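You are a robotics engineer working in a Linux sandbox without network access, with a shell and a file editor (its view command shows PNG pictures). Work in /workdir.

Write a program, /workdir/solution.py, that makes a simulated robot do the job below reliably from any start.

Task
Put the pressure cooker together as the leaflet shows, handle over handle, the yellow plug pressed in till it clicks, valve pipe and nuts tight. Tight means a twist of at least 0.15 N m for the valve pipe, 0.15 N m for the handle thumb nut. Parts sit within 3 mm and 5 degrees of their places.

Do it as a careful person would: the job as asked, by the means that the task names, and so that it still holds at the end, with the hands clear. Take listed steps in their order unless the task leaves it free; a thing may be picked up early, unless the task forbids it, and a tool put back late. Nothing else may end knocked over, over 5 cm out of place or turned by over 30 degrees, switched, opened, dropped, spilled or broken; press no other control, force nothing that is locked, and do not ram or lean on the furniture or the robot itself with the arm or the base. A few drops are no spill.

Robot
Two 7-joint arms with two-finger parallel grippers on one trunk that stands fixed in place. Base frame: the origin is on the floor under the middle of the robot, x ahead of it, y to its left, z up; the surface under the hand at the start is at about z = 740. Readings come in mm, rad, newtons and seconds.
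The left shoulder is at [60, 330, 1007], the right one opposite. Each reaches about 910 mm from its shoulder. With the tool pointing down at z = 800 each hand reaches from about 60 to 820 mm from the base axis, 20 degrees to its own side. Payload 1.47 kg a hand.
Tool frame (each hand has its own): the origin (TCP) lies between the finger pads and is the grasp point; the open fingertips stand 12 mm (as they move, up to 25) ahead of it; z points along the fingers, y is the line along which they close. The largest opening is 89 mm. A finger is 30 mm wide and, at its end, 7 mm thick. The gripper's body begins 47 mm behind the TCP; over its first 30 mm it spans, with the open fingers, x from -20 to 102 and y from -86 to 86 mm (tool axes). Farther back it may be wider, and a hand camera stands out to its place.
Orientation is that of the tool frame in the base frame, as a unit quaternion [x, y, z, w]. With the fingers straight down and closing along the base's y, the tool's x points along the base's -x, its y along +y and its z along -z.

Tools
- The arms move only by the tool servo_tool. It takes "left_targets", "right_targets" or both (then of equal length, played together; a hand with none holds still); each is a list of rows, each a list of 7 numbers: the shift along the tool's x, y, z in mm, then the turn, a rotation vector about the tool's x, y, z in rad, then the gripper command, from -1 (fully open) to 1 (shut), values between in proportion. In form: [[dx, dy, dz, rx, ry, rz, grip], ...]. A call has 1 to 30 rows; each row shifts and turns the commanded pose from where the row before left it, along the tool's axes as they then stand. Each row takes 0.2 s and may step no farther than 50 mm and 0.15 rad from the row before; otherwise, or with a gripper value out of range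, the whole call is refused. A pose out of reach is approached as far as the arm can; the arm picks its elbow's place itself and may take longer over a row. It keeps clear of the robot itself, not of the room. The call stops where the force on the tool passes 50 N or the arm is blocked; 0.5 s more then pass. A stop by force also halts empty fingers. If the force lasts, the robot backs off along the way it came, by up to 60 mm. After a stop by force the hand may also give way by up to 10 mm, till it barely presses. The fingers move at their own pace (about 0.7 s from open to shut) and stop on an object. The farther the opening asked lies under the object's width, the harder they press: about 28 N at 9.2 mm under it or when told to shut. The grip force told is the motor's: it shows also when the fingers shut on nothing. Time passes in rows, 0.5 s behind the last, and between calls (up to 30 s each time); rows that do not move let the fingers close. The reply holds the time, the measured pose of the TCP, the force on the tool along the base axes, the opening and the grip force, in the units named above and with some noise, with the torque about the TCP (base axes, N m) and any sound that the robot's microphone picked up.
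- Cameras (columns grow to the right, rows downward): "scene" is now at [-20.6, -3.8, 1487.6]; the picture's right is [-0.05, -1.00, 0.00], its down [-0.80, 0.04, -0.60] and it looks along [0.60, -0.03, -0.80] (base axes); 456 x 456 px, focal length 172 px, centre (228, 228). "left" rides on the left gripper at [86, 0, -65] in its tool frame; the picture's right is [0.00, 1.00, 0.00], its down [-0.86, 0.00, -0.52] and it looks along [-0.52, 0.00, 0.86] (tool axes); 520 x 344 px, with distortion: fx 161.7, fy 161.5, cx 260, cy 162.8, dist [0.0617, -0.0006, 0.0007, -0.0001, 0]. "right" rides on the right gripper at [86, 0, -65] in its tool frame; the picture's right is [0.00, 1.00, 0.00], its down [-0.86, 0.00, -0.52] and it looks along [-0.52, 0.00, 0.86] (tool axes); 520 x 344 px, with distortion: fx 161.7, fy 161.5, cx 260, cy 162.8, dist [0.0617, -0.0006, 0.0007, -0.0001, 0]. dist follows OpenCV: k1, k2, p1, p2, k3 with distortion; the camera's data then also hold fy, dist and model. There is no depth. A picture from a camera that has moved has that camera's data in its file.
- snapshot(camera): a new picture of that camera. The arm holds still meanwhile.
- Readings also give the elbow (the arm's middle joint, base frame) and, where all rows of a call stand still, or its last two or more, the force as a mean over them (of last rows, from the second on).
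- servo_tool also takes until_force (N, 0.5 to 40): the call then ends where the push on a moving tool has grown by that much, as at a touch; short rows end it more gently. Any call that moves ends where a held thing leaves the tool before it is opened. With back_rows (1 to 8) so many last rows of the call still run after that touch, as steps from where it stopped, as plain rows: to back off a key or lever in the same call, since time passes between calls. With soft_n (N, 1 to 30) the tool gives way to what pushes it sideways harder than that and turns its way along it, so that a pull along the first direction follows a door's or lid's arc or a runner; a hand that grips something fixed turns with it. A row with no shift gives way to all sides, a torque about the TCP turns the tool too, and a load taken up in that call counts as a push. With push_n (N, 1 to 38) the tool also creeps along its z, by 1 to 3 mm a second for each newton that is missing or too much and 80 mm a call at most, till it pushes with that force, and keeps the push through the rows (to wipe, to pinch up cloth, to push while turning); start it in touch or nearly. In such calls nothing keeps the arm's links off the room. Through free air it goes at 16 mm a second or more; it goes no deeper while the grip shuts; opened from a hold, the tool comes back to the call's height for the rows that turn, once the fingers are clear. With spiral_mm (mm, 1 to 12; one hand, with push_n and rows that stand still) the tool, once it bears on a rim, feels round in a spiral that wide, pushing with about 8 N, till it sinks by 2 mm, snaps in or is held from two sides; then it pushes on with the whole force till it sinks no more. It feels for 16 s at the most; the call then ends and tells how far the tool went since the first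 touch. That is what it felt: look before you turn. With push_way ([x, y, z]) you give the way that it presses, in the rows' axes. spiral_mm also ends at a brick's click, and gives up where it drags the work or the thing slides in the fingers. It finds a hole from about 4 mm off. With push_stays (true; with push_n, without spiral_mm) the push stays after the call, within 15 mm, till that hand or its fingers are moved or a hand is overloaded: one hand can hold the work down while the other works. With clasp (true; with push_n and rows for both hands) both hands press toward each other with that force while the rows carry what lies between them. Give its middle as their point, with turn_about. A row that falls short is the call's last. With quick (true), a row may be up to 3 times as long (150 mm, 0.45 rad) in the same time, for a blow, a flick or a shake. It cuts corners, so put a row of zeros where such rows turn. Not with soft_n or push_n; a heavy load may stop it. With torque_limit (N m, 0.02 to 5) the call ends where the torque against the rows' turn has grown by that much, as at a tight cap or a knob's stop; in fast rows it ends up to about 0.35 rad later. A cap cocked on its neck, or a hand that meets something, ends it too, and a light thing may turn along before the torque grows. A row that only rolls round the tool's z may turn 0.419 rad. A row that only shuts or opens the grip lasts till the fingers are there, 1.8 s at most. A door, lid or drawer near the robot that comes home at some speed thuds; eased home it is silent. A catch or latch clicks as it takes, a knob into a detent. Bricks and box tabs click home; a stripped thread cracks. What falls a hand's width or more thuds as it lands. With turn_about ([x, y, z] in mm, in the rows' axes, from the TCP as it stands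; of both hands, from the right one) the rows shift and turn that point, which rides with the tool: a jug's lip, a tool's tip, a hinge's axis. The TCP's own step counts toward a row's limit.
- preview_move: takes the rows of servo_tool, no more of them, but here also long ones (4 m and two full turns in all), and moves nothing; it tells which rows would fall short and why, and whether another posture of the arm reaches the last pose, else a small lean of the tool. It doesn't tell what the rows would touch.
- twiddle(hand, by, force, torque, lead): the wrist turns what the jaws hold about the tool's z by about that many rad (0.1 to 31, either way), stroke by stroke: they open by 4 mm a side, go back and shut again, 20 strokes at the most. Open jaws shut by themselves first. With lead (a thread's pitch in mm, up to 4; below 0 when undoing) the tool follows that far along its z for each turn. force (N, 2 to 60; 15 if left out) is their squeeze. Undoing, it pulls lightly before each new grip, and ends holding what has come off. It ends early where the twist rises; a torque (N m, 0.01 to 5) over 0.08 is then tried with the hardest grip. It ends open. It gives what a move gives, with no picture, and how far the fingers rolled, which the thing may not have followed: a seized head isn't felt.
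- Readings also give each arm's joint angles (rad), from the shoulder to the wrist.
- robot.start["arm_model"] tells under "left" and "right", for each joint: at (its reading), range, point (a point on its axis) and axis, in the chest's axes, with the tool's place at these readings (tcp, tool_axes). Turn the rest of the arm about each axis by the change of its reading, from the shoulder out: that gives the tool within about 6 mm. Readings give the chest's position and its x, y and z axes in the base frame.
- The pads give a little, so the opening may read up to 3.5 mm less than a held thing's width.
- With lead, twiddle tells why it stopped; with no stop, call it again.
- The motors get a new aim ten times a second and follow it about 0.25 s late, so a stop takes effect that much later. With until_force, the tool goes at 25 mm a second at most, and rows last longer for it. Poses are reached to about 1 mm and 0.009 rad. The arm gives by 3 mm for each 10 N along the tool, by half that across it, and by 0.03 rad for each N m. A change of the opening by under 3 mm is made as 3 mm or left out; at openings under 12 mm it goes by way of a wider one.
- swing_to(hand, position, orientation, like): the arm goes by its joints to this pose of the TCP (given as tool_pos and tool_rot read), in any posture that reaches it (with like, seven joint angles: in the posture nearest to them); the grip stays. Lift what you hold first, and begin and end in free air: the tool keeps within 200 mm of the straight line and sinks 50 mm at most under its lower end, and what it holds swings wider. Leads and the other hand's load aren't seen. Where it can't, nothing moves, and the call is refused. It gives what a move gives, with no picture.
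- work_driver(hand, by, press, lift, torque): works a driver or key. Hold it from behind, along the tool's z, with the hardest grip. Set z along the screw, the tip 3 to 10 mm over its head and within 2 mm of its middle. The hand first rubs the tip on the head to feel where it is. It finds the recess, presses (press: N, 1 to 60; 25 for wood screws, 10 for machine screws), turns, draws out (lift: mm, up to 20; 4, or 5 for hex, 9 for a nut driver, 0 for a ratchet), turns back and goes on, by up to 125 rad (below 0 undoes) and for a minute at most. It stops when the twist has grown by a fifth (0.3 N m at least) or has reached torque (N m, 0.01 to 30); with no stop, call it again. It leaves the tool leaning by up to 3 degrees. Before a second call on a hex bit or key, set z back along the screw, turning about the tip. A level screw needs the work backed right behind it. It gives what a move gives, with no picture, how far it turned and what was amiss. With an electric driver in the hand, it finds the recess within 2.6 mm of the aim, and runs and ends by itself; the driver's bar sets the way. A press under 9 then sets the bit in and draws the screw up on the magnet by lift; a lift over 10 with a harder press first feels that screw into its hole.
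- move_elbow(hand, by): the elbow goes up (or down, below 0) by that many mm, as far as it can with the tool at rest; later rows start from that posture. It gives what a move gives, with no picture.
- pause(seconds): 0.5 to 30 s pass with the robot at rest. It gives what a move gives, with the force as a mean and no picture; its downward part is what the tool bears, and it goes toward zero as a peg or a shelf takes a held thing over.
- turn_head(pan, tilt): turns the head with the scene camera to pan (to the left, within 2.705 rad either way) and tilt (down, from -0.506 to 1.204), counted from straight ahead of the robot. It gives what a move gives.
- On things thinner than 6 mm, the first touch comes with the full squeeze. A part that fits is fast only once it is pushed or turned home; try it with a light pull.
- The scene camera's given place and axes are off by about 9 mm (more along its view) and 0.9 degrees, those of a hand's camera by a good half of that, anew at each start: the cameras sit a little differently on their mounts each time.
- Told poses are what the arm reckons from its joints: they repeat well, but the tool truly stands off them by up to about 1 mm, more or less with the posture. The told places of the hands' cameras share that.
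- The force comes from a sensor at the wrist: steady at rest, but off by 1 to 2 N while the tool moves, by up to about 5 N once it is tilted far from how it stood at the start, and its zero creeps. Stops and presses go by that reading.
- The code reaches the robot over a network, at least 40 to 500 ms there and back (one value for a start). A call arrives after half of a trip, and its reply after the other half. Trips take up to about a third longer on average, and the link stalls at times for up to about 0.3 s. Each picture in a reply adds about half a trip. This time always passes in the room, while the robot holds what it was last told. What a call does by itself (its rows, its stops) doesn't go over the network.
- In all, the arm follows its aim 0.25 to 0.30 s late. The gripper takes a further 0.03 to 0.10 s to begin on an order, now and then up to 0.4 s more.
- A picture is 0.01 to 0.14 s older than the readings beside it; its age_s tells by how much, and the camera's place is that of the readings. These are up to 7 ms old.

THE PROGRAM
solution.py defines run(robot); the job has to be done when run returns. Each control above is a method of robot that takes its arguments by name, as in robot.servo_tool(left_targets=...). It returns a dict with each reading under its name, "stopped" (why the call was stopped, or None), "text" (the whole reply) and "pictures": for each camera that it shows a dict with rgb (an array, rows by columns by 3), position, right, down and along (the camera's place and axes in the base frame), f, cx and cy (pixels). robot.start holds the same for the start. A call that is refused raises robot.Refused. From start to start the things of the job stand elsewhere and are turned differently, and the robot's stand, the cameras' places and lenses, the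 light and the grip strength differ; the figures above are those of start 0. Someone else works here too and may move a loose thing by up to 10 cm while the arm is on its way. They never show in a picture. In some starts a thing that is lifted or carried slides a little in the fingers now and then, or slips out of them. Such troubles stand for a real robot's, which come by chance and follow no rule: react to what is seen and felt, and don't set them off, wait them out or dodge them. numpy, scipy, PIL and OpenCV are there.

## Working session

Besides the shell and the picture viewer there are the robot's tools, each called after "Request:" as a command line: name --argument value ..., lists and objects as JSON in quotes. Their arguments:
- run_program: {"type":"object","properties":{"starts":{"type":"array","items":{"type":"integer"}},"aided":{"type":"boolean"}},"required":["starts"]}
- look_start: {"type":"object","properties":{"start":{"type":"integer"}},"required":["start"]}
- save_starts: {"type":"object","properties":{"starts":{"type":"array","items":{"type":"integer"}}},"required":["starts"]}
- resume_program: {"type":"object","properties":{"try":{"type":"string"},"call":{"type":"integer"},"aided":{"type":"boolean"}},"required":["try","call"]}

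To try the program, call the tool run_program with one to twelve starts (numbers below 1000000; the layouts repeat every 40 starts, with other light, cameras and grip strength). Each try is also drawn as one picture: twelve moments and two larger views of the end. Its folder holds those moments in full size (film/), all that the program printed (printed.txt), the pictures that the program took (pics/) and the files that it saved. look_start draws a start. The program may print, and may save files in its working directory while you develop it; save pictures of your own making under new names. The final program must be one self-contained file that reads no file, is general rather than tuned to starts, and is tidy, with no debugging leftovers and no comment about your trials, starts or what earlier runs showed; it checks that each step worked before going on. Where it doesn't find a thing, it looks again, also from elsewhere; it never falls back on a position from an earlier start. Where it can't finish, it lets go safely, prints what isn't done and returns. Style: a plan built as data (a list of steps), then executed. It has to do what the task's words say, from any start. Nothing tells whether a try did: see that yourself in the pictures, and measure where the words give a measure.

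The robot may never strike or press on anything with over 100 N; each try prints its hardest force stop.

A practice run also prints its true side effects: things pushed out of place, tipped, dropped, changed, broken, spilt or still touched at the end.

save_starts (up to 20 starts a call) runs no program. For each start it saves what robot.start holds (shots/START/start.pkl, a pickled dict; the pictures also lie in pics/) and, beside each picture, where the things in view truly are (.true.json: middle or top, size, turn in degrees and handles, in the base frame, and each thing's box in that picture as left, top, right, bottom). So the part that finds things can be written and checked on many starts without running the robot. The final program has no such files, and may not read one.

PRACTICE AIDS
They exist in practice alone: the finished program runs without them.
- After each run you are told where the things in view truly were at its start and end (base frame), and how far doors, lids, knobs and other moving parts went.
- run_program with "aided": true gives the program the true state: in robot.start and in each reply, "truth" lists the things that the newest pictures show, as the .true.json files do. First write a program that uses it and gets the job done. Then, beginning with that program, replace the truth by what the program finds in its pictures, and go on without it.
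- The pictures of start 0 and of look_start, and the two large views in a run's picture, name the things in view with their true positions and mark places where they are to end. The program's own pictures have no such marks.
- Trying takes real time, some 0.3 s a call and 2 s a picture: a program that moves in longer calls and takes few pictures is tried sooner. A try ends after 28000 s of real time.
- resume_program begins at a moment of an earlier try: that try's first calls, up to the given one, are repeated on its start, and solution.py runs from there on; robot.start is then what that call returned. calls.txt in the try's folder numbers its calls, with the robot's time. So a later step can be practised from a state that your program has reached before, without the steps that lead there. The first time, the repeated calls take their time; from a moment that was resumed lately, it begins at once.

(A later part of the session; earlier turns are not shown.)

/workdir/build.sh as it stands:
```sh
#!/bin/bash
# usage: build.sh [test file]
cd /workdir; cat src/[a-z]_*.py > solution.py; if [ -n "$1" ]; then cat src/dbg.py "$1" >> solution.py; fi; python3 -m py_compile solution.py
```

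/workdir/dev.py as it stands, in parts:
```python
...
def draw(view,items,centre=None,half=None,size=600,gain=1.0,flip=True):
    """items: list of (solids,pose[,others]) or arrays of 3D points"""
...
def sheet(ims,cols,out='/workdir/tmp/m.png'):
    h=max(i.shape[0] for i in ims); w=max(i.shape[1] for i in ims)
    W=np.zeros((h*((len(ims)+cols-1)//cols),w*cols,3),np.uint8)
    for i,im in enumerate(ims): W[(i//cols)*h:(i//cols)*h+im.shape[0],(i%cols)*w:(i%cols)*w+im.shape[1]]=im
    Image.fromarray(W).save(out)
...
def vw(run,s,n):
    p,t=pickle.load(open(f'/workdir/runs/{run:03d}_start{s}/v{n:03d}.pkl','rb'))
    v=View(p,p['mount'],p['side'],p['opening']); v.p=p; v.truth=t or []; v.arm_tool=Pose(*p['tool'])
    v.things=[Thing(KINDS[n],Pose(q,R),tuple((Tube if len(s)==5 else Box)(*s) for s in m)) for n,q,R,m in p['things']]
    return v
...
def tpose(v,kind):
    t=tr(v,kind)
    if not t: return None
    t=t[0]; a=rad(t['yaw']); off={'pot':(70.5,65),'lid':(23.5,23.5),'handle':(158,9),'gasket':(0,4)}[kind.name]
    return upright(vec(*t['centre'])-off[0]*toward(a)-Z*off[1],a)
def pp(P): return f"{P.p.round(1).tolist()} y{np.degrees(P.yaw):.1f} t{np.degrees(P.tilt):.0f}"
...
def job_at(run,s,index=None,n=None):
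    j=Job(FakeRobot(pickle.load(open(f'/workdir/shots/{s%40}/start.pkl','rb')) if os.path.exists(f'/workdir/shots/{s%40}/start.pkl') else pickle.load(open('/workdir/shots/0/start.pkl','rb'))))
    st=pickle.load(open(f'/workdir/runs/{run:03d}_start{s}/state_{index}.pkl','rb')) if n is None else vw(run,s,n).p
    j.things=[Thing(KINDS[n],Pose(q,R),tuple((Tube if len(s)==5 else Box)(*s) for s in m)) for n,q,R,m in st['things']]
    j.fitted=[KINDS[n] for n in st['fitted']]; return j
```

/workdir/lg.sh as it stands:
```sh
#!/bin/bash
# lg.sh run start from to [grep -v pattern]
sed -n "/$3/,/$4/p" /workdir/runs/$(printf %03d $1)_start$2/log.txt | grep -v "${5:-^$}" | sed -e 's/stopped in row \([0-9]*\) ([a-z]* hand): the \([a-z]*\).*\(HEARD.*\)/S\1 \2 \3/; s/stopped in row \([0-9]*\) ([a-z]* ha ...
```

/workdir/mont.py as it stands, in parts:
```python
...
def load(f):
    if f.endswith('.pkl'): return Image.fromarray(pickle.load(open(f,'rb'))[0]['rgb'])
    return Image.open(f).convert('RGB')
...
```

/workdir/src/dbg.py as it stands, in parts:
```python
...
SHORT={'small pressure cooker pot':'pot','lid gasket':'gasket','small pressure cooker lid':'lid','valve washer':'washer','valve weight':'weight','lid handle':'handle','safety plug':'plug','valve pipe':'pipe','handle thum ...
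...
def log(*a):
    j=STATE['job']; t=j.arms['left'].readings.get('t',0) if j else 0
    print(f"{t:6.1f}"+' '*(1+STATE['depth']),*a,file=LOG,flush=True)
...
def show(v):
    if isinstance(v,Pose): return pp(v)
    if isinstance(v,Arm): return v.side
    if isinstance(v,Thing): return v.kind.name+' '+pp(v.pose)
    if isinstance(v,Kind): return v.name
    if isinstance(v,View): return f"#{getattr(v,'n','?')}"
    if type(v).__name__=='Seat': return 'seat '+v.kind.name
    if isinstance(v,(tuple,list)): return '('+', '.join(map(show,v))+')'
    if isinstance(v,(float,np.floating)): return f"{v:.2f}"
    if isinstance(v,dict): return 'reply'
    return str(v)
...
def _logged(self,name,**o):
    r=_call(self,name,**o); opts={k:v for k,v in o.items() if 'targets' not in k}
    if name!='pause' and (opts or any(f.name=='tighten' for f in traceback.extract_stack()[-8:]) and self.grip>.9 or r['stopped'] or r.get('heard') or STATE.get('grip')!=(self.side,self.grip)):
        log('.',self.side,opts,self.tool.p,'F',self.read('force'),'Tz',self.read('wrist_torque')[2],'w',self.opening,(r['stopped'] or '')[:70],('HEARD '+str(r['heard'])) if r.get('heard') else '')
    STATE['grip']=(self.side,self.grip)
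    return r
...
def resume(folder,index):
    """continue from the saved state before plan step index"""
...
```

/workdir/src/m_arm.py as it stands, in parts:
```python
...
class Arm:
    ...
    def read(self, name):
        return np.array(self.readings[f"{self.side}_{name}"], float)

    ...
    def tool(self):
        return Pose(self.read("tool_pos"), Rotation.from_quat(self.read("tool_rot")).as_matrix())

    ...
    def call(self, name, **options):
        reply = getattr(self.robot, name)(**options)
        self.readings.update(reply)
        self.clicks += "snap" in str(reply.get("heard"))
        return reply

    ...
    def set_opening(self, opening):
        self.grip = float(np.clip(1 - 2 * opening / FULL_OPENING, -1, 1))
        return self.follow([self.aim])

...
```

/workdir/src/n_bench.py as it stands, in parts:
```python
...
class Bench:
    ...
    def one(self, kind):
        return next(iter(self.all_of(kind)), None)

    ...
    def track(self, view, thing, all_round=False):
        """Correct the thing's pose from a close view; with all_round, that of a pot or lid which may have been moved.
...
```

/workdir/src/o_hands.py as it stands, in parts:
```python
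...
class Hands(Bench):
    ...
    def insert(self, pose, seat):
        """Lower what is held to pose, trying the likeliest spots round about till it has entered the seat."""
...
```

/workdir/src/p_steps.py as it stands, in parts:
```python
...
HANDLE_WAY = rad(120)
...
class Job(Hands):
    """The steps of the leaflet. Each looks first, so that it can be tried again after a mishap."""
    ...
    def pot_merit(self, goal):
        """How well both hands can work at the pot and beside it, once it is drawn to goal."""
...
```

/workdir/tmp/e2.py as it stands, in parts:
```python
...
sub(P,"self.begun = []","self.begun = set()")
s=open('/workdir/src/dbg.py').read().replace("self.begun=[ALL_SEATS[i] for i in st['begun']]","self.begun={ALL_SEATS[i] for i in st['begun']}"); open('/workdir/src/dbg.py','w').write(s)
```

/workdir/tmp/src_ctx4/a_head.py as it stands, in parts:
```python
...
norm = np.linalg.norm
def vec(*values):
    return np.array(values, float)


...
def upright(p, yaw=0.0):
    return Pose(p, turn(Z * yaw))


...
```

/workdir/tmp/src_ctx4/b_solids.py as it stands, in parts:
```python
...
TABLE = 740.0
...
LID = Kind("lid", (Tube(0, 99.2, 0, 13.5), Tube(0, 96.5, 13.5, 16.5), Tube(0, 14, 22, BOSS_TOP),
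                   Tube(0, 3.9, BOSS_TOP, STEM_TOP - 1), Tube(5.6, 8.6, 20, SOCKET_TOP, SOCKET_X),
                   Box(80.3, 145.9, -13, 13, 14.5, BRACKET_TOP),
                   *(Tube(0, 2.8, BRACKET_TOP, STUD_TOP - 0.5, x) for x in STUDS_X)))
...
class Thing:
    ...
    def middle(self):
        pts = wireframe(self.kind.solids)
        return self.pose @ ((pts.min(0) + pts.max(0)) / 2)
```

View /workdir/tmp/m.png

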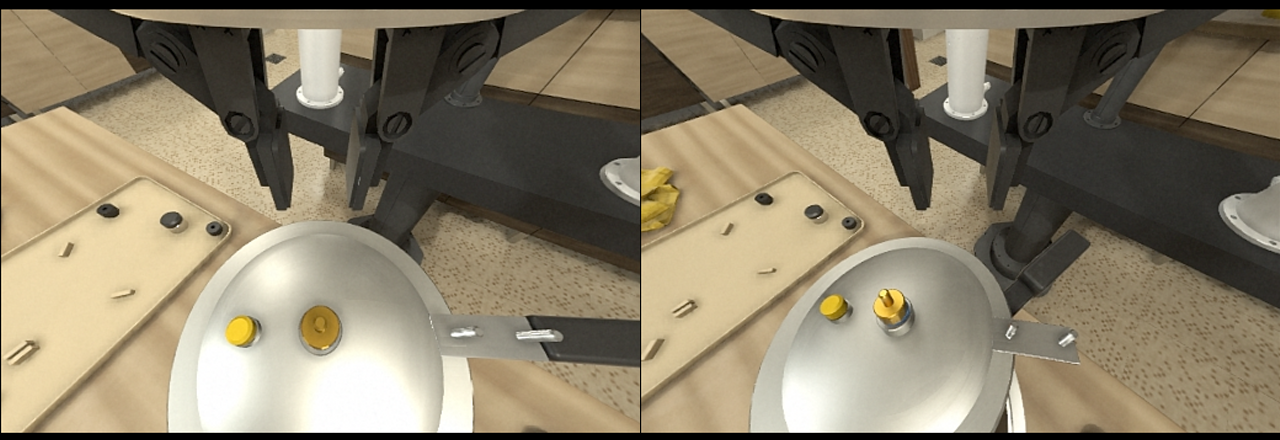

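```bash
cd /workdir && cat > tmp/t2.py <<'EOF'
resume('035_start2',9)
def tt(robot,tag):
    r=robot.snapshot(camera='scene'); print(tag,[(SHORT[t['name']],t['centre'],t['yaw'],t['tilt']) for t in r['truth'] if SHORT.get(t['name']) in('pot','lid')])
def run(robot):
    job=Job(robot); arm=job.arms['right']; left=job.arms['left']; arm.grip=left.grip=1.0
    def st(tag): print(tag,arm.tool.p,arm.read('force'),arm.read('wrist_torque').round(2).tolist(),arm.opening,'L',left.tool.p,left.read('force'),left.read('wrist_torque').round(2).tolist())
    st('start')
    for i in range(3): arm.call('pause',seconds=1.0); st('pause')
    arm.set_opening(30.8); st('open')
    arm.call('pause',seconds=1.0); st('pause'); tt(robot,'end')
EOF
./build.sh tmp/t2.py
```

```text
(no output)
```

Request:
resume_program --try "035_start2" --call 452 --aided true

```text
start 2: the program ran to its end; ended at 658 s after 6 calls; force stops 0; side effects: cooker lid is still touched; cooker pipe is still touched; picture: runs/036_start2/film.png
truly, at the start (base frame, mm): small pressure cooker pot middle [679.0, -33.0, 805.0], turned 147.0 degrees; lid gasket middle [715.0, -335.0, 756.0], turned -90.0 degrees; small pressure cooker lid middle [706.0, 313.0, 767.0], turned 179.0 degrees; valve washer middle [740.0, -300.0, 753.0], turned -90.0 degrees; valve weight middle [544.0, -305.0, 757.0], turned -158.0 degrees; lid handle middle [554.0, 315.0, 753.0], turned -91.0 degrees; safety plug middle [590.0, -332.0, 752.0], turned 89.0 degrees; valve pipe middle [735.0, -370.0, 759.0], turned -90.0 degrees; handle thumb nut middle [520.0, -245.0, 752.0], turned -101.0 degrees; handle thumb nut middle [582.0, -411.0, 752.0], turned 102.0 degrees
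truly, at the end (base frame, mm): small pressure cooker pot middle [543.0, 41.0, 805.0], turned 167.0 degrees; lid gasket middle [570.0, -20.0, 861.0], turned -74.0 degrees; small pressure cooker lid middle [556.0, 4.0, 884.0], turned 121.0 degrees; valve washer middle [567.0, -16.0, 898.0], turned -91.0 degrees; valve weight middle [544.0, -305.0, 757.0], turned -158.0 degrees; lid handle middle [554.0, 315.0, 753.0], turned -91.0 degrees; safety plug middle [594.0, -59.0, 892.0], turned -137.0 degrees; valve pipe middle [566.0, -17.0, 915.0], turned 48.0 degrees; handle thumb nut middle [520.0, -245.0, 752.0], turned -101.0 degrees; handle thumb nut middle [582.0, -411.0, 752.0], turned 102.0 degrees; brown tray middle [679.0, 314.0, 746.0], turned -91.0 degrees; beige tray middle [665.0, -335.0, 746.0], turned -90.0 degrees
start [565.9 -17.2 919.6] [-0.5 -0.7 -0.3] [0.05, -0.03, 0.26] 21.6 L [496.3  96.9 881.3] [ 1.3  0.1 -0.2] [0.11, 0.27, -0.15]
pause [567.3 -17.9 923.6] [ 1.1 -1.3  3.2] [0.13, -0.21, 0.01] 22.5 L [499.6  96.3 886.4] [0.2 0.3 4.8] [-0.1, -0.31, -0.04]
pause [567.2 -18.  923.5] [ 0.9 -1.4  3.3] [0.13, -0.23, 0.01] 22.5 L [499.5  96.3 886.4] [0.1 0.1 5. ] [-0.03, -0.3, -0.04]
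pause [567.2 -18.  923.4] [ 1.1 -1.3  3.1] [0.11, -0.18, 0.01] 22.5 L [499.4  96.3 886.4] [0.1 0.1 5. ] [0.0, -0.27, -0.05]
open [566.1 -18.6 921.8] [ 0.3 -1.9  2. ] [0.05, 0.01, -0.02] 31.5 L [499.3  96.2 886.4] [ 0.3 -0.6  4.8] [0.11, -0.29, 0.05]
pause [566.1 -18.5 921.7] [ 0.3 -1.8  2.1] [0.03, 0.0, -0.02] 31.5 L [499.3  96.3 886.4] [ 0.1 -0.4  4.7] [0.12, -0.3, 0.02]
end [('pot', [543.0, 41.0, 805.0], 167.0, 0), ('lid', [556.0, 4.0, 884.0], 121.0, 5)]
```

```bash
cd /workdir && cat > tmp/jumps.py <<'EOF'
import sys; sys.path.insert(0,'/workdir')
from dev import *
import re
for d in sorted(sum([glob.glob(f'/workdir/runs/{int(a):03d}_start*') for a in sys.argv[1:]],[])):
    last={}; T={int(m[2]):float(m[1]) for m in re.finditer(r'([\d.]+) +look #(\d+)',open(d+'/log.txt').read())}; out=[]
    for f in sorted(glob.glob(d+'/v*.pkl')):
        p,t=pickle.load(open(f,'rb')); n=int(f[-7:-4])
        for x in t or []:
            k=x['name']
            if 'nut' in k: continue
            if k in last:
                n0,y=last[k]; dd=norm(vec(*x['centre'])-y['centre']); dy=(x['yaw']-y['yaw']+180)%360-180
                if 6<dd<110 and abs(x['centre'][2]-y['centre'][2])<3 and ('pot' in k or 'tray' in k or x['centre'][2]<780): out.append(f"{k.split()[-1]} #{n0}-{n} t{T.get(n0)}-{T.get(n)} d{dd:.0f} y{dy:.0f}")
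            last[k]=(n,x)
    print(d[-11:],'; '.join(out))
EOF
python3 tmp/jumps.py 33 35 | cut -c1-420
```

```text
Traceback (most recent call last):
  File "/workdir/tmp/jumps.py", line 12, in <module>
    n0,y=last[k]; dd=norm(vec(*x['centre'])-y['centre']); dy=(x['yaw']-y['yaw']+180)%360-180
                                                              ~^^^^^^^
KeyError: 'yaw'
```

```bash
cd /workdir && ./lg.sh 35 12 "===== stand" "===== lay" "fit \|coverage\|spot_turn\|\. right \[\|\. left \[" | cut -c1-140 | head -40;  ./lg.sh 35 12 "===== set the plug" "> recover" "coverage\|spot_turn\|\. right \[" | cut -c1-170 | head -30
```

```text
 40.7 ===== stand the pot within reach
 40.7 > find pot
 43.9 look #9 right [626.7,-1.0,997.0] y26.3 t180 w 88.9 | 
 43.9 < find pot [738.2,35.3,740.0] y177.2 t0
 43.9 > drag pot [738.2,35.3,740.0] y177.2 t0 (([185.0,0.0,128.0] y180.0 t180,60,27.50),([185.0,0.0,128.0] y-0.0 t180,60,27.50),([75.3,43.5,
 43.9 > take left pot [738.2,35.3,740.0] y177.2 t0 ([553.4,44.3,868.0] y-2.8 t180,60,27.50)
 47.4 . left  [ 398.8 450.1 1020.1] F [ 0.2 0.1 -0.1] Tz 0.0 w 60.1 
 51.8 . right  [ 401.6 -450.1 1020.6] F [ 0.1 0.1 -0.1] Tz 0.0 w 88.9 
 55.7 . left  [553. 45.3 907.9] F [ 0.3 0.3 -0.2] Tz 0.0 w 60.1 
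 57.6 look #10 left [553.1,44.1,899.5] y-2.7 t180 w 60.1 | 
 57.6 ! take Trouble(the pot is no longer where it was seen)
 57.6 ! drag Trouble(the pot is no longer where it was seen)
 57.6 !!!!! stand the pot within reach Trouble(the pot is no longer where it was seen)
 57.6 > recover
 60.1 ===== stand the pot within reach
 60.1 > find pot
 68.0 . right  [623.9 4.8 998.1] F [0.1 0. 0.1] Tz -0.01 w 88.9 
 68.0 look #11 right [623.9,4.8,998.1] y27.1 t180 w 88.9 | 
 72.7 look #12 right [625.0,-104.4,997.2] y88.9 t180 w 88.9 | 
 72.7 < find pot [680.0,-39.1,740.0] y178.9 t0
 72.7 > drag pot [680.0,-39.1,740.0] y178.9 t0 (([185.0,0.0,128.0] y180.0 t180,60,27.50),([185.0,0.0,128.0] y-0.0 t180,60,27.50),([75.3,43.5
 72.7 > take left pot [680.0,-39.1,740.0] y178.9 t0 ([495.0,-35.6,868.0] y-1.1 t180,60,27.50)
 75.2 . left  [ 399.2 449.6 1020.8] F [ 0.1 0. -0.2] Tz 0.0 w 60.1 
 78.7 . right  [ 399.3 -450.1 1020.2] F [ 0.2 0.1 -0.2] Tz 0.0 w 88.9 
 82.5 . left  [494.4 -35.7 907.5] F [ 0.1 0.2 -0.3] Tz 0.0 w 60.1 
 83.6 look #13 left [494.7,-36.1,900.2] y-0.9 t180 w 60.1 | 
 86.5 . left {uf: 5} [494.7 -35.5 871.3] F [ 0.2 0.3 -0.3] Tz 0.0 w 60.1 
 88.9 . left {uf: 4} [494.9 -35.5 867.9] F [ 0.2 0.2 -0.1] Tz 0.0 w 60.1 
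 90.5 . left  [495. -35.1 868.1] F [-0.4 1.1 0.2] Tz 0.16 w 28.1 
 90.5 < take [185.1,0.0,128.1] y179.9 t180
 96.7 . left  [447.8 70.2 867.9] F [ 0. 0.1 -0.3] Tz 0.0 w 59.5 
 98.1 > find pot
 105.2 . right  [456.6 -77.2 999.3] F [ 0.3 -0.1 0.3] Tz 0.0 w 88.9 
 105.2 look #14 right [456.6,-77.2,999.3] y30.1 t180 w 88.9 | 
 105.2 < find pot [541.5,-91.8,740.0] y120.3 t0
 105.2 > drag pot [541.5,-91.8,740.0] y120.3 t0 (([185.0,0.0,128.0] y180.0 t180,60,27.50),([185.0,0.0,128.0] y-0.0 t180,60,27.50),([75.3,43.
 105.2 > take right pot [541.5,-91.8,740.0] y120.3 t0 ([448.3,67.9,868.0] y120.3 t180,60,27.50)
 108.1 . right  [456.7 -77.2 999.4] F [ 0.5 -0.1 0.1] Tz 0.0 w 60.1 
 112.9 look #15 right [448.4,67.7,900.9] y120.3 t180 w 60.1 | 
 115.8 . right {uf: 5} [448.5 67.5 872.2] F [0.1 0.4 0.1] Tz -0.01 w 60.1 
 287.9 ===== set the plug in its socket
 287.9 > bears seat plug
 287.9 < bears False
 287.9 > sight right seat plug
 291.0 look #39 right [508.3,-20.2,951.4] y30.7 t180 w 45.5 | 
 291.0 fit [540.4,58.0,853.3] y120.6 t0 share 0.74
 291.0 fit [539.9,58.1,853.3] y120.6 t0 share 0.65
 291.0 < sight [565.4,15.1,874.6] y120.6 t0
 291.0 > find plug
 296.0 look #40 right [597.2,-313.4,822.9] y-0.2 t180 w 45.5 | weight[604,-279,757]y-85t0 plug[529,-363,752]y2t90 pipe[666,-310,759]y-84t0
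 296.0 small valve pipe[665.4,-311.1,758.6]t0 washer[665.5,-239.0,753.5]t0 weight[603.7,-280.0,756.2]t0
 296.0 fit [665.5,-311.0,744.0] y0.0 t0 share 0.80
 301.1 look #41 right [462.1,-366.0,822.7] y-0.2 t180 w 45.5 | plug[529,-363,752]y2t90 nut[478,-306,752]y-11t0
 301.1 small plug[528.4,-363.8,751.9]t90 nut[476.0,-306.6,754.5]t90
 301.1 fit [528.1,-353.9,751.9] y-88.8 t90 share 0.86
 301.1 < find plug [528.1,-353.9,751.9] y-88.8 t90
 301.1 > shift right plug [528.1,-353.9,751.9] y-88.8 t90 ([528.2,-357.5,772.9] y-88.8 t156,25.80,15.80)
 301.1 > take right plug [528.1,-353.9,751.9] y-88.8 t90 ([528.2,-357.5,772.9] y-88.8 t156,25.80,15.80)
 304.7 . right  [ 462.2 -365.8 822.9] F [ 0.3 -0.3 -0.1] Tz 0.0 w 25.5 
 309.4 look #42 right [528.4,-357.7,804.4] y-88.4 t156 w 25.5 | weight[604,-279,757]y-85t0 plug[529,-363,752]y2t90 nut[478,-306,752]y-11t0
 312.3 . right {uf: 5} [ 528.7 -357.4 775.7] F [ 0.2 -0.3 0.4] Tz -0.01 w 25.5 
 316.5 . right {uf: 3} [ 528.6 -357.5 772. ] F [0.5 0.1 0.3] Tz -0.02 w 25.5 S4 force
 318.1 . right  [ 528.6 -357.5 772.1] F [0. 0.1 0.4] Tz -0.01 w 15.1 
 318.1 < take [-11.5,-0.0,17.0] y-179.7 t66
 319.6 > lay_down [507.8,-242.6,751.9] y1.4 t90
 327.9 . right {uf: 3} [ 511.1 -242.3 771.8] F [ 0.4 -0.3 -0.1] Tz 0.05 w 15.1 S12 force
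 329.2 . right  [ 511.1 -242.3 771.8] F [ 0.1 -0.3 0. ] Tz 0.05 w 26.0 
 330.5 > find plug
 333.0 > swing [450.5,-243.2,888.0] y-0.0 t180
 334.8 . right {hand: right,position: [450.5375932828366,-243.20710234018,888.0],orientation: [1.0,-6.123233995736766e-17,0.0,0.0],like: [0.21868545492237965,0.0,0.0,1.9,
```

```bash
cd /workdir && sed -i "s/if 'nut' in k: continue/if 'nut' in k or 'yaw' not in x: continue/" tmp/jumps.py && python3 tmp/jumps.py 33 35 | cut -c1-330; python3 - <<'EOF'
import re
s=open('/workdir/src/dbg.py').read()
s=s.replace("opts={k:v for k,v in o.items() if 'targets' not in k}","opts={k:v for k,v in o.items() if 'targets' not in k} if name!='swing_to' else 'swung'")
s=s.replace("    if isinstance(v,(tuple,list)): return '('+', '.join(map(show,v))+')'","    if isinstance(v,list) and len(v)>1: return '[..]'\n    if isinstance(v,(tuple,list)): return '('+', '.join(map(show,v))+')'")
open('/workdir/src/dbg.py','w').write(s)
EOF
./lg.sh 35 12 "> swing \[450.5" "> recover" "coverage\|spot_turn\|\. right \[\|hand: right" | cut -c1-170 | head -30
```

```text
033_start13 
033_start22 pot #14-15 t110.7-127.5 d11 y7
/033_start3 pot #68-69 t991.7-1042.9 d18 y3; pot #72-73 t1144.2-1180.5 d14 y0
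033_start30 
033_start35 
/033_start7 pipe #52-53 t412.6-432.4 d20 y56
/035_start0 
035_start11 pot #62-63 t636.6-659.8 d109 y-107
035_start12 pot #9-10 t43.9-57.6 d96 y2; pot #13-14 t83.6-105.2 d104 y-58; gasket #13-14 t83.6-105.2 d34 y9; washer #13-14 t83.6-105.2 d30 y9; weight #13-14 t83.6-105.2 d35 y8; plug #13-14 t83.6-105.2 d48 y-80; pipe #13-14 t83.6-105.2 d28 y9; tray #13-14 t83.6-105.2 d43 y9; washer #42-43 t309.4-336.2 d8 y-4
035_start14 
035_start17 weight #40-41 t233.2-256.9 d17 y90
/035_start2 pot #53-54 t624.0-662.4 d15 y46
035_start21 
035_start31 
035_start35 
035_start36 plug #34-35 t191.4-212.8 d18 y-89
/035_start7 
/035_start8 
 333.0 > swing [450.5,-243.2,888.0] y-0.0 t180
 334.8 . right {hand: right,position: [450.5375932828366,-243.20710234018,888.0],orientation: [1.0,-6.123233995736766e-17,0.0,0.0],like: [0.21868545492237965,0.0,0.0,1.9,
 336.2 look #43 right [450.7,-243.5,821.0] y-0.0 t180 w 26.0 | plug[518,-240,752]y91t90 nut[444,-213,752]y59t0 nut[479,-306,752]y-11t0
 336.2 small plug[516.9,-240.9,751.9]t90 nut[475.9,-307.2,754.5]t90
 336.2 fit [507.3,-241.3,751.9] y1.3 t90 share 0.78
 336.2 < find plug [507.3,-241.3,751.9] y1.3 t90
 336.2 > take right plug [507.3,-241.3,751.9] y1.3 t90 ([535.8,-240.7,770.8] y1.3 t172,31.80,15.80)
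 338.6 . right  [ 450.4 -243.6 821.1] F [ 0.3 -0.4 0. ] Tz 0.01 w 32.0 
 341.4 look #44 right [535.9,-240.9,803.4] y1.4 t172 w 32.0 | weight[604,-279,757]y-85t0 plug[518,-240,752]y91t90 nut[444,-213,752]y59t0 nut[479,-306,752]y-11t0
 344.3 . right {uf: 5} [ 535.9 -240.1 773.7] F [ 0.1 -0.2 0.3] Tz 0.0 w 32.0 
 349.7 . right {uf: 3} [ 536. -240. 769.2] F [-0.4 -0.4 0.6] Tz -0.02 w 32.0 S4 force
 351.3 . right  [ 536.2 -240.1 769.6] F [ 0.4 -0.9 1. ] Tz -0.01 w 15.1 
 351.3 < take [-26.1,-0.0,21.6] y1.3 t98
 359.4 look #45 right [549.4,6.1,925.0] y29.7 t98 w 15.6 | gasket[543,59,861]y-82t0 lid[529,79,877]y121t0 plug[565,17,909]y-159t0
 359.4 fit [539.7,52.5,853.3] y120.1 t0 share 0.62
 359.4 !!!!! set the plug in its socket Trouble(the lid is no longer where it was seen)
 359.4 > recover
```

```bash
cd /workdir && cat > tmp/g6.py <<'EOF'
import sys; sys.path.insert(0,'/workdir')
from dev import *
v=vw(35,12,45); j=job_at(35,12,n=45); lid=j.one(LID); T=tpose(v,LID)
a=draw(v,[(lid.solids,lid.pose)],centre=(260,172),half=260,size=640,gain=1.2)[100:540]
j.track(v,lid); print(pp(lid.pose),pp(T),v.p['joints'].round(2),v.p['mount'])
b=draw(v,[(lid.solids,lid.pose)],centre=(260,172),half=260,size=640,gain=1.2)[100:540]
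sheet([a,b],2)
j=job_at(35,12,n=13)
print([(t.kind.name,t.middle.round().tolist()) for t in j.things])
print([(y,round(j.pot_merit(upright((540,y,TABLE),HANDLE_WAY)))) for y in range(-160,141,20)])
EOF
python3 tmp/g6.py
```

```text
[539.8, 52.5, 853.3] y120.2 t0 [541.1, 58.9, 853.5] y121.0 t0 [ 0.04  0.8   0.71  2.35  0.13 -1.35 -0.5 ] [-6.89  8.01 -0.75  0.01 -0.   -0.  ]
[('pot', [610.0, -38.0, 805.0]), ('lid', [681.0, 405.0, 767.0]), ('gasket', [659.0, -251.0, 756.0]), ('tray of the gasket', [612.0, -258.0, 748.0]), ('tray of the lid', [603.0, 387.0, 748.0]), ('rests', [661.0, -261.0, 750.0]), ('handle', [480.0, 385.0, 752.0]), ('nut', [471.0, -172.0, 754.0]), ('plug', [680.0, -295.0, 754.0]), ('plug', [539.0, -322.0, 752.0]), ('weight', [664.0, -10.0, 754.0]), ('weight', [623.0, -257.0, 756.0]), ('nut', [495.0, -267.0, 754.0])]
[(-160, 28), (-140, 29), (-120, 30), (-100, 30), (-80, 30), (-60, 30), (-40, 29), (-20, 27), (0, 23), (20, 19), (40, 15), (60, 11), (80, 8), (100, 4), (120, 1), (140, -1)]
```

View /workdir/tmp/m.png

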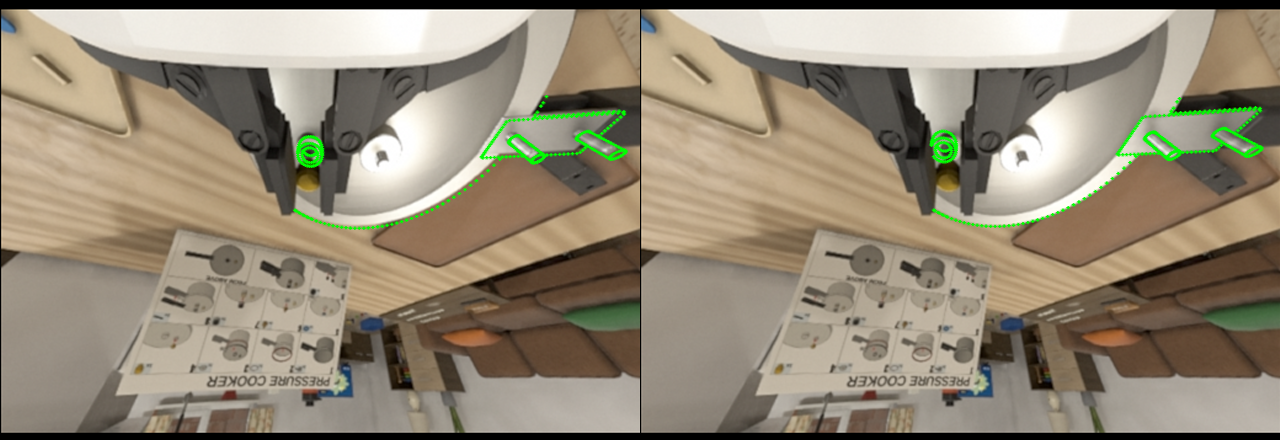

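```bash
cd /workdir && for s in 7 11 12; do grep -B3 -A1 -m1 "! swing" runs/035_start$s/log.txt | cut -c1-200; done; grep -c "> swing" runs/035_*/log.txt | tr '\n' ' ' | sed 's/runs.035_//g; s/.log.txt//g'; echo; ./lg.sh 35 11 "===== screw the valve" "is out of reach" "coverage\|\. right \[\|uf: 3\|hand: right\|> find\|> sight" | cut -c1-170 | head -75
```

```text
 341.5  < sight [559.8, -18.3, 891.9] y121.1 t0
 341.5  > find valve pipe
 346.6   > swing [752.9, -196.4, 997.3] y-0.0 t180
 346.6   ! swing Refused('it found no way there; nothing moved')
 346.6  ! find Refused('it found no way there; nothing moved')
 539.4   . right {'until_force': 12} [526.5 -23.2 950.3] F [-1.9 -2.4 -0.9] Tz 0.19 w 21.7  
 539.4   > lay_down [682.9, -300.6, 754.9] y-75.9 t90
 541.5    > swing [688.6, -322.8, 1019.3] y-75.5 t172
 541.5    ! swing Refused('it found no way there; nothing moved')
 541.5   ! lay_down Refused('it found no way there; nothing moved')
 463.1   . right {'until_force': 12} [550.3   7.1 945.2] F [ 0.3 -0.3 -0.5] Tz 0.11 w 15.6  
 463.1   > lay_down [509.7, -240.4, 751.9] y1.7 t90
 465.6    > swing [538.9, -239.4, 1019.3] y1.8 t172
 465.6    ! swing Refused('it found no way there; nothing moved')
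 465.6   ! lay_down Refused('it found no way there; nothing moved')
start0:1 start11:5 start12:9 start14:1 start17:2 start2:2 start21:3 start31:1 start35:1 start36:2 start7:7 start8:1 
 288.0 ===== screw the valve pipe tight
 290.1 look #42 right [481.7,-48.1,969.7] y27.1 t180 w 33.9 | lid[530,3,877]y117t0 washer[541,-18,891]y-90t0 plug[564,-62,884]y-161t0
 290.1 spot_turn 118 score 0.41
 290.1 fit [540.6,-17.1,853.3] y117.0 t0 share 0.83
 290.1 fit [540.8,-17.1,853.3] y117.0 t0 share 0.97
 290.1 < sight [540.8,-17.1,891.9] y117.0 t0
 290.1 > survey [0. 0. 0.]
 297.5 . left  [ 559.5 329.5 1029.1] F [0.8 0. 1.1] Tz 0.0 w 50.4 
 297.5 look #43 left [559.5,329.5,1029.1] y-0.0 t160 w 50.4 | 
 300.4 . right  [ 560. -321.8 1028.7] F [-0.9 -0.8 -0.7] Tz 0.04 w 33.9 
 300.4 look #44 right [560.0,-321.8,1028.7] y-0.2 t160 w 33.9 | 
 303.4 . left  [ 400.2 450.1 1020.6] F [ 0.5 -0.5 0.5] Tz 0.0 w 50.4 
 305.9 . right  [ 581.3 -2.7 1058.6] F [ 0. -1.1 -0.7] Tz 0.06 w 33.9 
 305.9 look #45 right [581.3,-2.7,1058.6] y-0.2 t160 w 33.9 | 
 305.9 spot_turn 113 score 0.34
 305.9 fit [614.6,-285.6,740.0] y-1.4 t0 share 0.69
 305.9 fit [619.1,374.1,740.0] y0.5 t0 share 0.68
 305.9 small 
 305.9 small nut[625.6,-291.6,752.0]t0 nut[500.5,-245.2,754.5]t90
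 305.9 small weight[625.7,-285.6,756.2]t0 nut[462.4,-336.6,754.5]t90
 305.9 > survey [-90. 70. -20.]
 313.7 . left  [ 470. 399.9 1008.8] F [0.5 0.2 0.8] Tz -0.01 w 50.4 
 313.7 look #46 left [470.0,399.9,1008.8] y0.3 t160 w 50.4 | 
 315.9 . right  [ 471.4 -249.3 1009.2] F [ 0. -0.6 -0.8] Tz 0.04 w 33.9 
 315.9 look #47 right [471.4,-249.3,1009.2] y0.1 t160 w 33.9 | 
 317.6 . left  [ 399.4 449.6 1019.1] F [0.5 0.2 0.3] Tz 0.0 w 50.4 
 321.0 . right  [ 490.6 67.9 1038.2] F [-0.6 -0.8 -0.3] Tz 0.05 w 33.9 
 321.0 look #48 right [490.6,67.9,1038.2] y0.1 t160 w 33.9 | 
 321.0 spot_turn 117 score 0.35
 321.0 fit [611.4,-281.4,740.0] y-0.2 t0 share 0.80
 321.0 fit [618.9,376.3,740.0] y0.1 t0 share 0.62
 321.0 small 
 321.0 small nut[502.5,-246.5,754.5]t90
 321.0 small weight[625.7,-285.2,756.2]t0 nut[501.1,-246.5,754.5]t90 nut[465.0,-335.2,754.5]t90
 321.0 > survey [ 70. -70. -20.]
 329.0 . left  [ 630.4 258.9 1008.1] F [0.9 0. 0.6] Tz 0.0 w 50.4 
 329.0 look #49 left [630.4,258.9,1008.1] y0.1 t160 w 50.4 | 
 332.2 . right  [ 629.9 -391.4 1008.8] F [-0.7 -0.8 -0.6] Tz 0.05 w 33.9 
 332.2 look #50 right [629.9,-391.4,1008.8] y-0.0 t160 w 33.9 | 
 335.6 . left  [ 401. 449.7 1020.8] F [ 0.2 -0.2 0.6] Tz 0.0 w 50.4 
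 339.1 . right  [ 651. -72.1 1037.9] F [-0.8 -1.1 -0.6] Tz 0.07 w 33.9 
 339.1 look #51 right [651.0,-72.1,1037.9] y-0.0 t160 w 33.9 | 
 339.1 spot_turn 6 score 0.17
 339.1 fit [616.4,-286.5,740.0] y-0.6 t0 share 0.71
 339.1 fit [621.7,367.4,740.0] y0.1 t0 share 0.58
 339.1 small 
 339.1 small plug[833.6,-344.7,747.9]t90 nut[623.5,-289.8,752.0]t0
 339.1 small plug[835.9,-340.8,749.8]t0 weight[625.9,-285.5,756.2]t0
 345.2 look #52 right [753.8,-295.3,789.0] y-29.9 t155 w 33.9 | pipe[829,-345,751]y37t90
 345.2 small valve pipe[830.2,-344.7,750.9]t90
 345.2 fit [841.3,-334.9,750.9] y-137.0 t90 share 0.68
 345.2 < find valve pipe [841.3,-334.9,750.9] y-137.0 t90
 345.2 > shift right valve pipe [841.3,-334.9,750.9] y-137.0 t90 ([828.9,-346.5,768.8] y43.0 t156,31.80,21.80)
 345.2 > take right valve pipe [841.3,-334.9,750.9] y-137.0 t90 ([828.9,-346.5,768.8] y43.0 t156,31.80,21.80)
 347.6 . right  [ 753.8 -295.3 789. ] F [-1.1 -0.3 -0.7] Tz 0.05 w 30.8 
 352.3 look #53 right [828.3,-346.4,800.7] y42.9 t156 w 30.8 | pipe[829,-345,751]y37t90
 354.8 . right {uf: 5} [ 828.5 -346.9 771.8] F [ 0.1 -1.2 -0.3] Tz 0.07 w 30.8 
 361.5 . right {uf: 3} [ 828.5 -346. 769.7] F [-0.3 -0.9 -0.1] Tz 0.04 w 30.8 S3 force
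 362.9 . right  [ 828.6 -346.2 770. ] F [ 0. -1.4 0.3] Tz 0.04 w 22.0 
 362.9 < take [7.8,0.0,24.4] y-179.8 t114
 364.2 > lay_down [684.0,-298.6,754.9] y-73.5 t90
 372.0 . right {uf: 3} [ 688.5 -316.4 773.7] F [ 0.9 -0.4 0.5] Tz 0.05 w 22.0 S14 force
 373.9 . right  [ 688.7 -316.4 773.3] F [ 1.4 -1.3 1.8] Tz 0.06 w 32.5 
 379.7 look #54 right [619.6,-312.9,823.8] y-0.2 t180 w 32.5 | weight[625,-285,757]y-90t0 pipe[686,-316,755]y-166t90
 379.7 small valve pipe[686.8,-315.1,754.9]t90 weight[626.0,-285.1,756.2]t0
 379.7 fit [682.9,-300.6,754.9] y-75.9 t90 share 0.85
 379.7 < find valve pipe [682.9,-300.6,754.9] y-75.9 t90
 379.7 > take right valve pipe [682.9,-300.6,754.9] y-75.9 t90 ([688.4,-322.4,770.7] y-75.9 t172,37.80,21.80)
 381.5 . right  [ 619.7 -312.7 823. ] F [ 0.1 -0.1 -0.2] Tz 0.0 w 38.5 
 385.3 look #55 right [688.4,-322.0,803.9] y-76.1 t172 w 38.5 | weight[625,-285,757]y-90t0 pipe[686,-316,755]y-166t90
 387.6 . right {uf: 5} [ 688.4 -322.1 773.9] F [ 0.4 -0.4 0.1] Tz 0.01 w 38.5 
 393.8 . right {uf: 3} [ 689.4 -322.7 770.5] F [ 0.2 -0.3 0.9] Tz 0.01 w 38.1 S4 force
 395.1 . right  [ 688.8 -322.7 771.4] F [ 1. -0.4 1.9] Tz 0.01 w 21.7 
 395.1 < take [-20.4,-0.0,19.5] y0.8 t98
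 403.4 look #56 right [526.4,-25.1,937.9] y30.6 t98 w 21.7 | gasket[542,-17,861]y-89t0 lid[530,3,877]y117t0 washer[541,-18,891]y-90t0 plug[564,-62,884]y-161t0 pipe[540,-1
```

```bash
cd /workdir && ls && wc -l src/*.py && cat build.sh && cat src/a_head.py src/m_arm.py
```

```text
__pycache__
build.sh
dev.py
lg.sh
lib0.py
mont.py
pics
runs
shots
solution.py
src
start0
tmp
truthlib.py
vis0.py
   86 src/a_head.py
  224 src/b_solids.py
  183 src/c_view.py
   70 src/d_ring.py
  103 src/dbg.py
  158 src/e_find.py
  170 src/m_arm.py
  253 src/n_bench.py
  221 src/o_hands.py
  331 src/p_steps.py
   51 src/z_plan.py
 1850 total
#!/bin/bash
# usage: build.sh [test file]
cd /workdir; cat src/[a-z]_*.py > solution.py; if [ -n "$1" ]; then cat src/dbg.py "$1" >> solution.py; fi; python3 -m py_compile solution.py
"""Assemble the pressure cooker as its leaflet shows.

Lengths are in mm, forces in N, angles in rad unless a name says otherwise.
"""
from collections import namedtuple
from dataclasses import dataclass, field
from functools import lru_cache
from itertools import product

import cv2
import numpy as np
from scipy.optimize import least_squares
from scipy.spatial.transform import Rotation

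# ---------------------------------------------------------------- geometry

X, Y, Z = np.eye(3)
rad = np.radians
norm = np.linalg.norm


def vec(*values):
    return np.array(values, float)


def unit(v):
    return v / np.maximum(norm(v, axis=-1, keepdims=True), 1e-9)


def turn(rotvec):
    return Rotation.from_rotvec(rotvec).as_matrix()


def rotvec(matrix):
    return Rotation.from_matrix(matrix).as_rotvec()


def wrap(angle):
    return (angle + np.pi) % (2 * np.pi) - np.pi


def heading(v):
    return float(np.arctan2(v[1], v[0]))


def toward(angle):
    return vec(np.cos(angle), np.sin(angle), 0)


class Pose:
    """A rigid placement: origin p and axes R."""

    def __init__(self, p=(0, 0, 0), R=np.eye(3)):
        self.p, self.R = np.array(p, float), np.array(R, float)

    def __matmul__(self, other):
        if isinstance(other, Pose):
            return Pose(self.p + self.R @ other.p, self.R @ other.R)
        return self.p + np.asarray(other, float) @ self.R.T

    def inverse(self):
        return Pose(-self.R.T @ self.p, self.R.T)

    def shifted(self, by):
        return Pose(self.p + by, self.R)

    def nudged(self, by):
        """The pose moved by a shift and a rotation vector in its own axes."""
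        return self @ Pose(by[:3], turn(by[3:]))

    @property
    def yaw(self):
        return heading(self.R[:, 0])

    @property
    def tilt(self):
        return float(np.arccos(np.clip(self.R[2, 2], -1, 1)))


def upright(p, yaw=0.0):
    return Pose(p, turn(Z * yaw))


def degrees(first, last, step):
    return rad(np.arange(first, last + step / 2, step))


# ---------------------------------------------------------------- arms

DOWN = np.diag([-1.0, 1.0, -1.0])
STIFFNESS = 1.5
SHOULDERS = {"left": vec(60, 330, 1007), "right": vec(60, -330, 1007)}


class Trouble(Exception):
    """A step did not go as it should."""


def pointing_down(yaw, lean=0.0):
    """Tool axes with the camera looking toward yaw, and the fingers down but swung by lean to the camera's side."""
    return turn(Z * yaw) @ DOWN @ turn(Y * lean)


def camera_at(eye, yaw, lean=0.0):
    """The tool pose that puts the camera at eye."""
    axes = pointing_down(yaw, lean)
    return Pose(eye - axes @ CAMERAS["right"].p, axes)


class Arm:
    """One arm: its readings, the pose last commanded, and moves in base coordinates."""

    def __init__(self, robot, readings, side):
        self.robot, self.readings, self.side = robot, readings, side
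        self.shoulder, self.sense = SHOULDERS[side], 1 if side == "right" else -1
        self.aim, self.grip = self.tool, -1.0
        self.mount, self.clicks = np.zeros(6), 0

    def read(self, name):
        return np.array(self.readings[f"{self.side}_{name}"], float)

    @property
    def tool(self):
        return Pose(self.read("tool_pos"), Rotation.from_quat(self.read("tool_rot")).as_matrix())

    @property
    def opening(self):
        return float(self.read("gripper_width"))

    def call(self, name, **options):
        reply = getattr(self.robot, name)(**options)
        self.readings.update(reply)
        self.clicks += "snap" in str(reply.get("heard"))
        return reply

    def bearing(self, p):
        return heading(p - self.shoulder)

    def roll(self, pose):
        """The last joint's angle at this pose, from the middle of its range, with the elbow up."""
        return wrap(self.bearing(pose.p) - heading(pose.R[:, 1]) - np.pi / 2)

    def slack(self, pose):
        """How far the arm is from being stretched out at this pose."""
        axis = pose.R[:, 2]
        wrist = pose.p - 247 * axis - self.shoulder
        return 648 - norm(wrist - 76 * unit(wrist - axis * (wrist @ axis)))

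    def is_at(self, pose):
        off = pose.inverse() @ self.tool
        return norm(off.p) < 5 and norm(rotvec(off.R)) < 0.06

    def is_plain(self):
        """Whether the elbow is up and the wrist is bent the usual way."""
        joints = self.read("joint angles")
        return max(abs(self.sense * joints[0] - self.bearing(self.tool.p)), abs(joints[4])) < 1.5 and joints[5] > 0

    def way_between(self, start, goal, step):
        """Poses along the straight way to goal, rolling the way that the last joint allows."""
        normal = np.cross(start.R[:, 2], goal.R[:, 2])
        swing = unit(normal) * np.arctan2(norm(normal), start.R[:, 2] @ goal.R[:, 2])
        twist = heading((start.R.T @ turn(-swing) @ goal.R)[:, 0])
        joint = self.sense * self.read("joint angles")[6] if start.R[2, 2] < -0.85 else self.roll(start)
        wanted = self.roll(goal) - joint - wrap(self.bearing(goal.p) - self.bearing(start.p))
        twist = wanted + wrap(twist - wanted)
        count = int(np.ceil(max(norm(goal.p - start.p) / step, np.hypot(norm(swing), twist) / 0.14, 1)))
        return [Pose(start.p + s * (goal.p - start.p), turn(s * swing) @ start.R @ turn(Z * s * twist))
                for s in np.arange(1, count + 1) / count]

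    def follow(self, poses, **options):
        """Go through the poses, one row each. Returns the last reply."""
        for first in range(0, len(poses), 30):
            rows = []
            for pose in poses[first:first + 30]:
                change, self.aim = self.aim.inverse() @ pose, pose
                rows.append([float(v) for v in (*change.p, *rotvec(change.R), self.grip)])
            reply = self.call("servo_tool", **{f"{self.side}_targets": rows}, **options)
            if reply["stopped"] or options or not self.is_at(self.aim):
                self.aim = self.tool
            else:
                off = self.aim.inverse() @ self.tool
                self.aim = self.aim.nudged(0.25 * np.r_[off.p, rotvec(off.R)])
            if reply["stopped"]:
                break
        return reply

    def approach(self, *goals, step=45.0):
        """Go through free air by way of the goals, as far as the arm reaches."""
        poses = [self.aim]
        for goal in goals:
            poses += self.way_between(poses[-1], goal, step)
        stopped = self.follow(poses[1:])["stopped"]
        if stopped:
            raise Trouble(f"the {self.side} arm did not get through: {stopped}")

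    def move(self, *goals, step=45.0):
        self.approach(*goals, step=step)
        if not self.is_at(goals[-1]):
            raise Trouble(f"the {self.side} arm fell short")

    def swing(self, goal):
        """Go to goal by the joints, into the plain posture with the elbow up."""
        like = [self.sense * self.bearing(goal.p), 0, 0, 1.9, 0, 1.3, self.sense * self.roll(goal)]
        self.call("swing_to", hand=self.side, position=goal.p.tolist(),
                  orientation=Rotation.from_matrix(goal.R).as_quat().tolist(), like=[float(angle) for angle in like])
        self.aim = self.tool

    def set_opening(self, opening):
        self.grip = float(np.clip(1 - 2 * opening / FULL_OPENING, -1, 1))
        return self.follow([self.aim])

    def settle(self, goal, within=0.4):
        """Go to goal, and correct a few times for what the arm stays off it sideways."""
        self.move(goal)
        for _ in range(4):
            off = (goal.p - self.tool.p) * (1, 1, 0)
            if norm(off) < within:
                break
            self.follow([self.aim.shifted(0.8 * off)])

    def touch(self, way, force, step=1.5):
        """Go along way till the push has grown by force. Tells whether it has."""
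        reply = self.follow(self.way_between(self.aim, self.aim.shifted(way), step), until_force=force)
        return bool(reply["stopped"])

    def spin(self, angle, step, **options):
        """Roll about the tool's z, by step in each row."""
        angles = np.linspace(0, angle, int(np.ceil(abs(angle) / step)) + 1)[1:]
        return self.follow([self.aim @ upright(np.zeros(3), angle) for angle in angles], **options)

    def creep(self, angle):
        """Roll by one small step. Returns the torque on the tool about the vertical."""
        self.spin(angle, angle)
        return self.read("wrist_torque")[2]

    def ease(self):
        """Take off the push that a pressing call has left."""
        for _ in range(4):
            push = self.read("force")[2]
            if push < 1.5:
                break
            self.follow([self.aim.shifted(Z * push / STIFFNESS)])
        self.aim = self.tool

    def twist(self):
        """The torque on the tool about the vertical, as a mean of a few readings."""
        torques = []
        for _ in range(3):
            self.call("pause", seconds=0.5)
            torques.append(self.read("wrist_torque")[2])
        return float(np.mean(torques))

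    def look(self):
        picture = self.robot.snapshot(camera=self.side)["pictures"][self.side]
        return View(picture, self.mount, self.side, self.opening)
```

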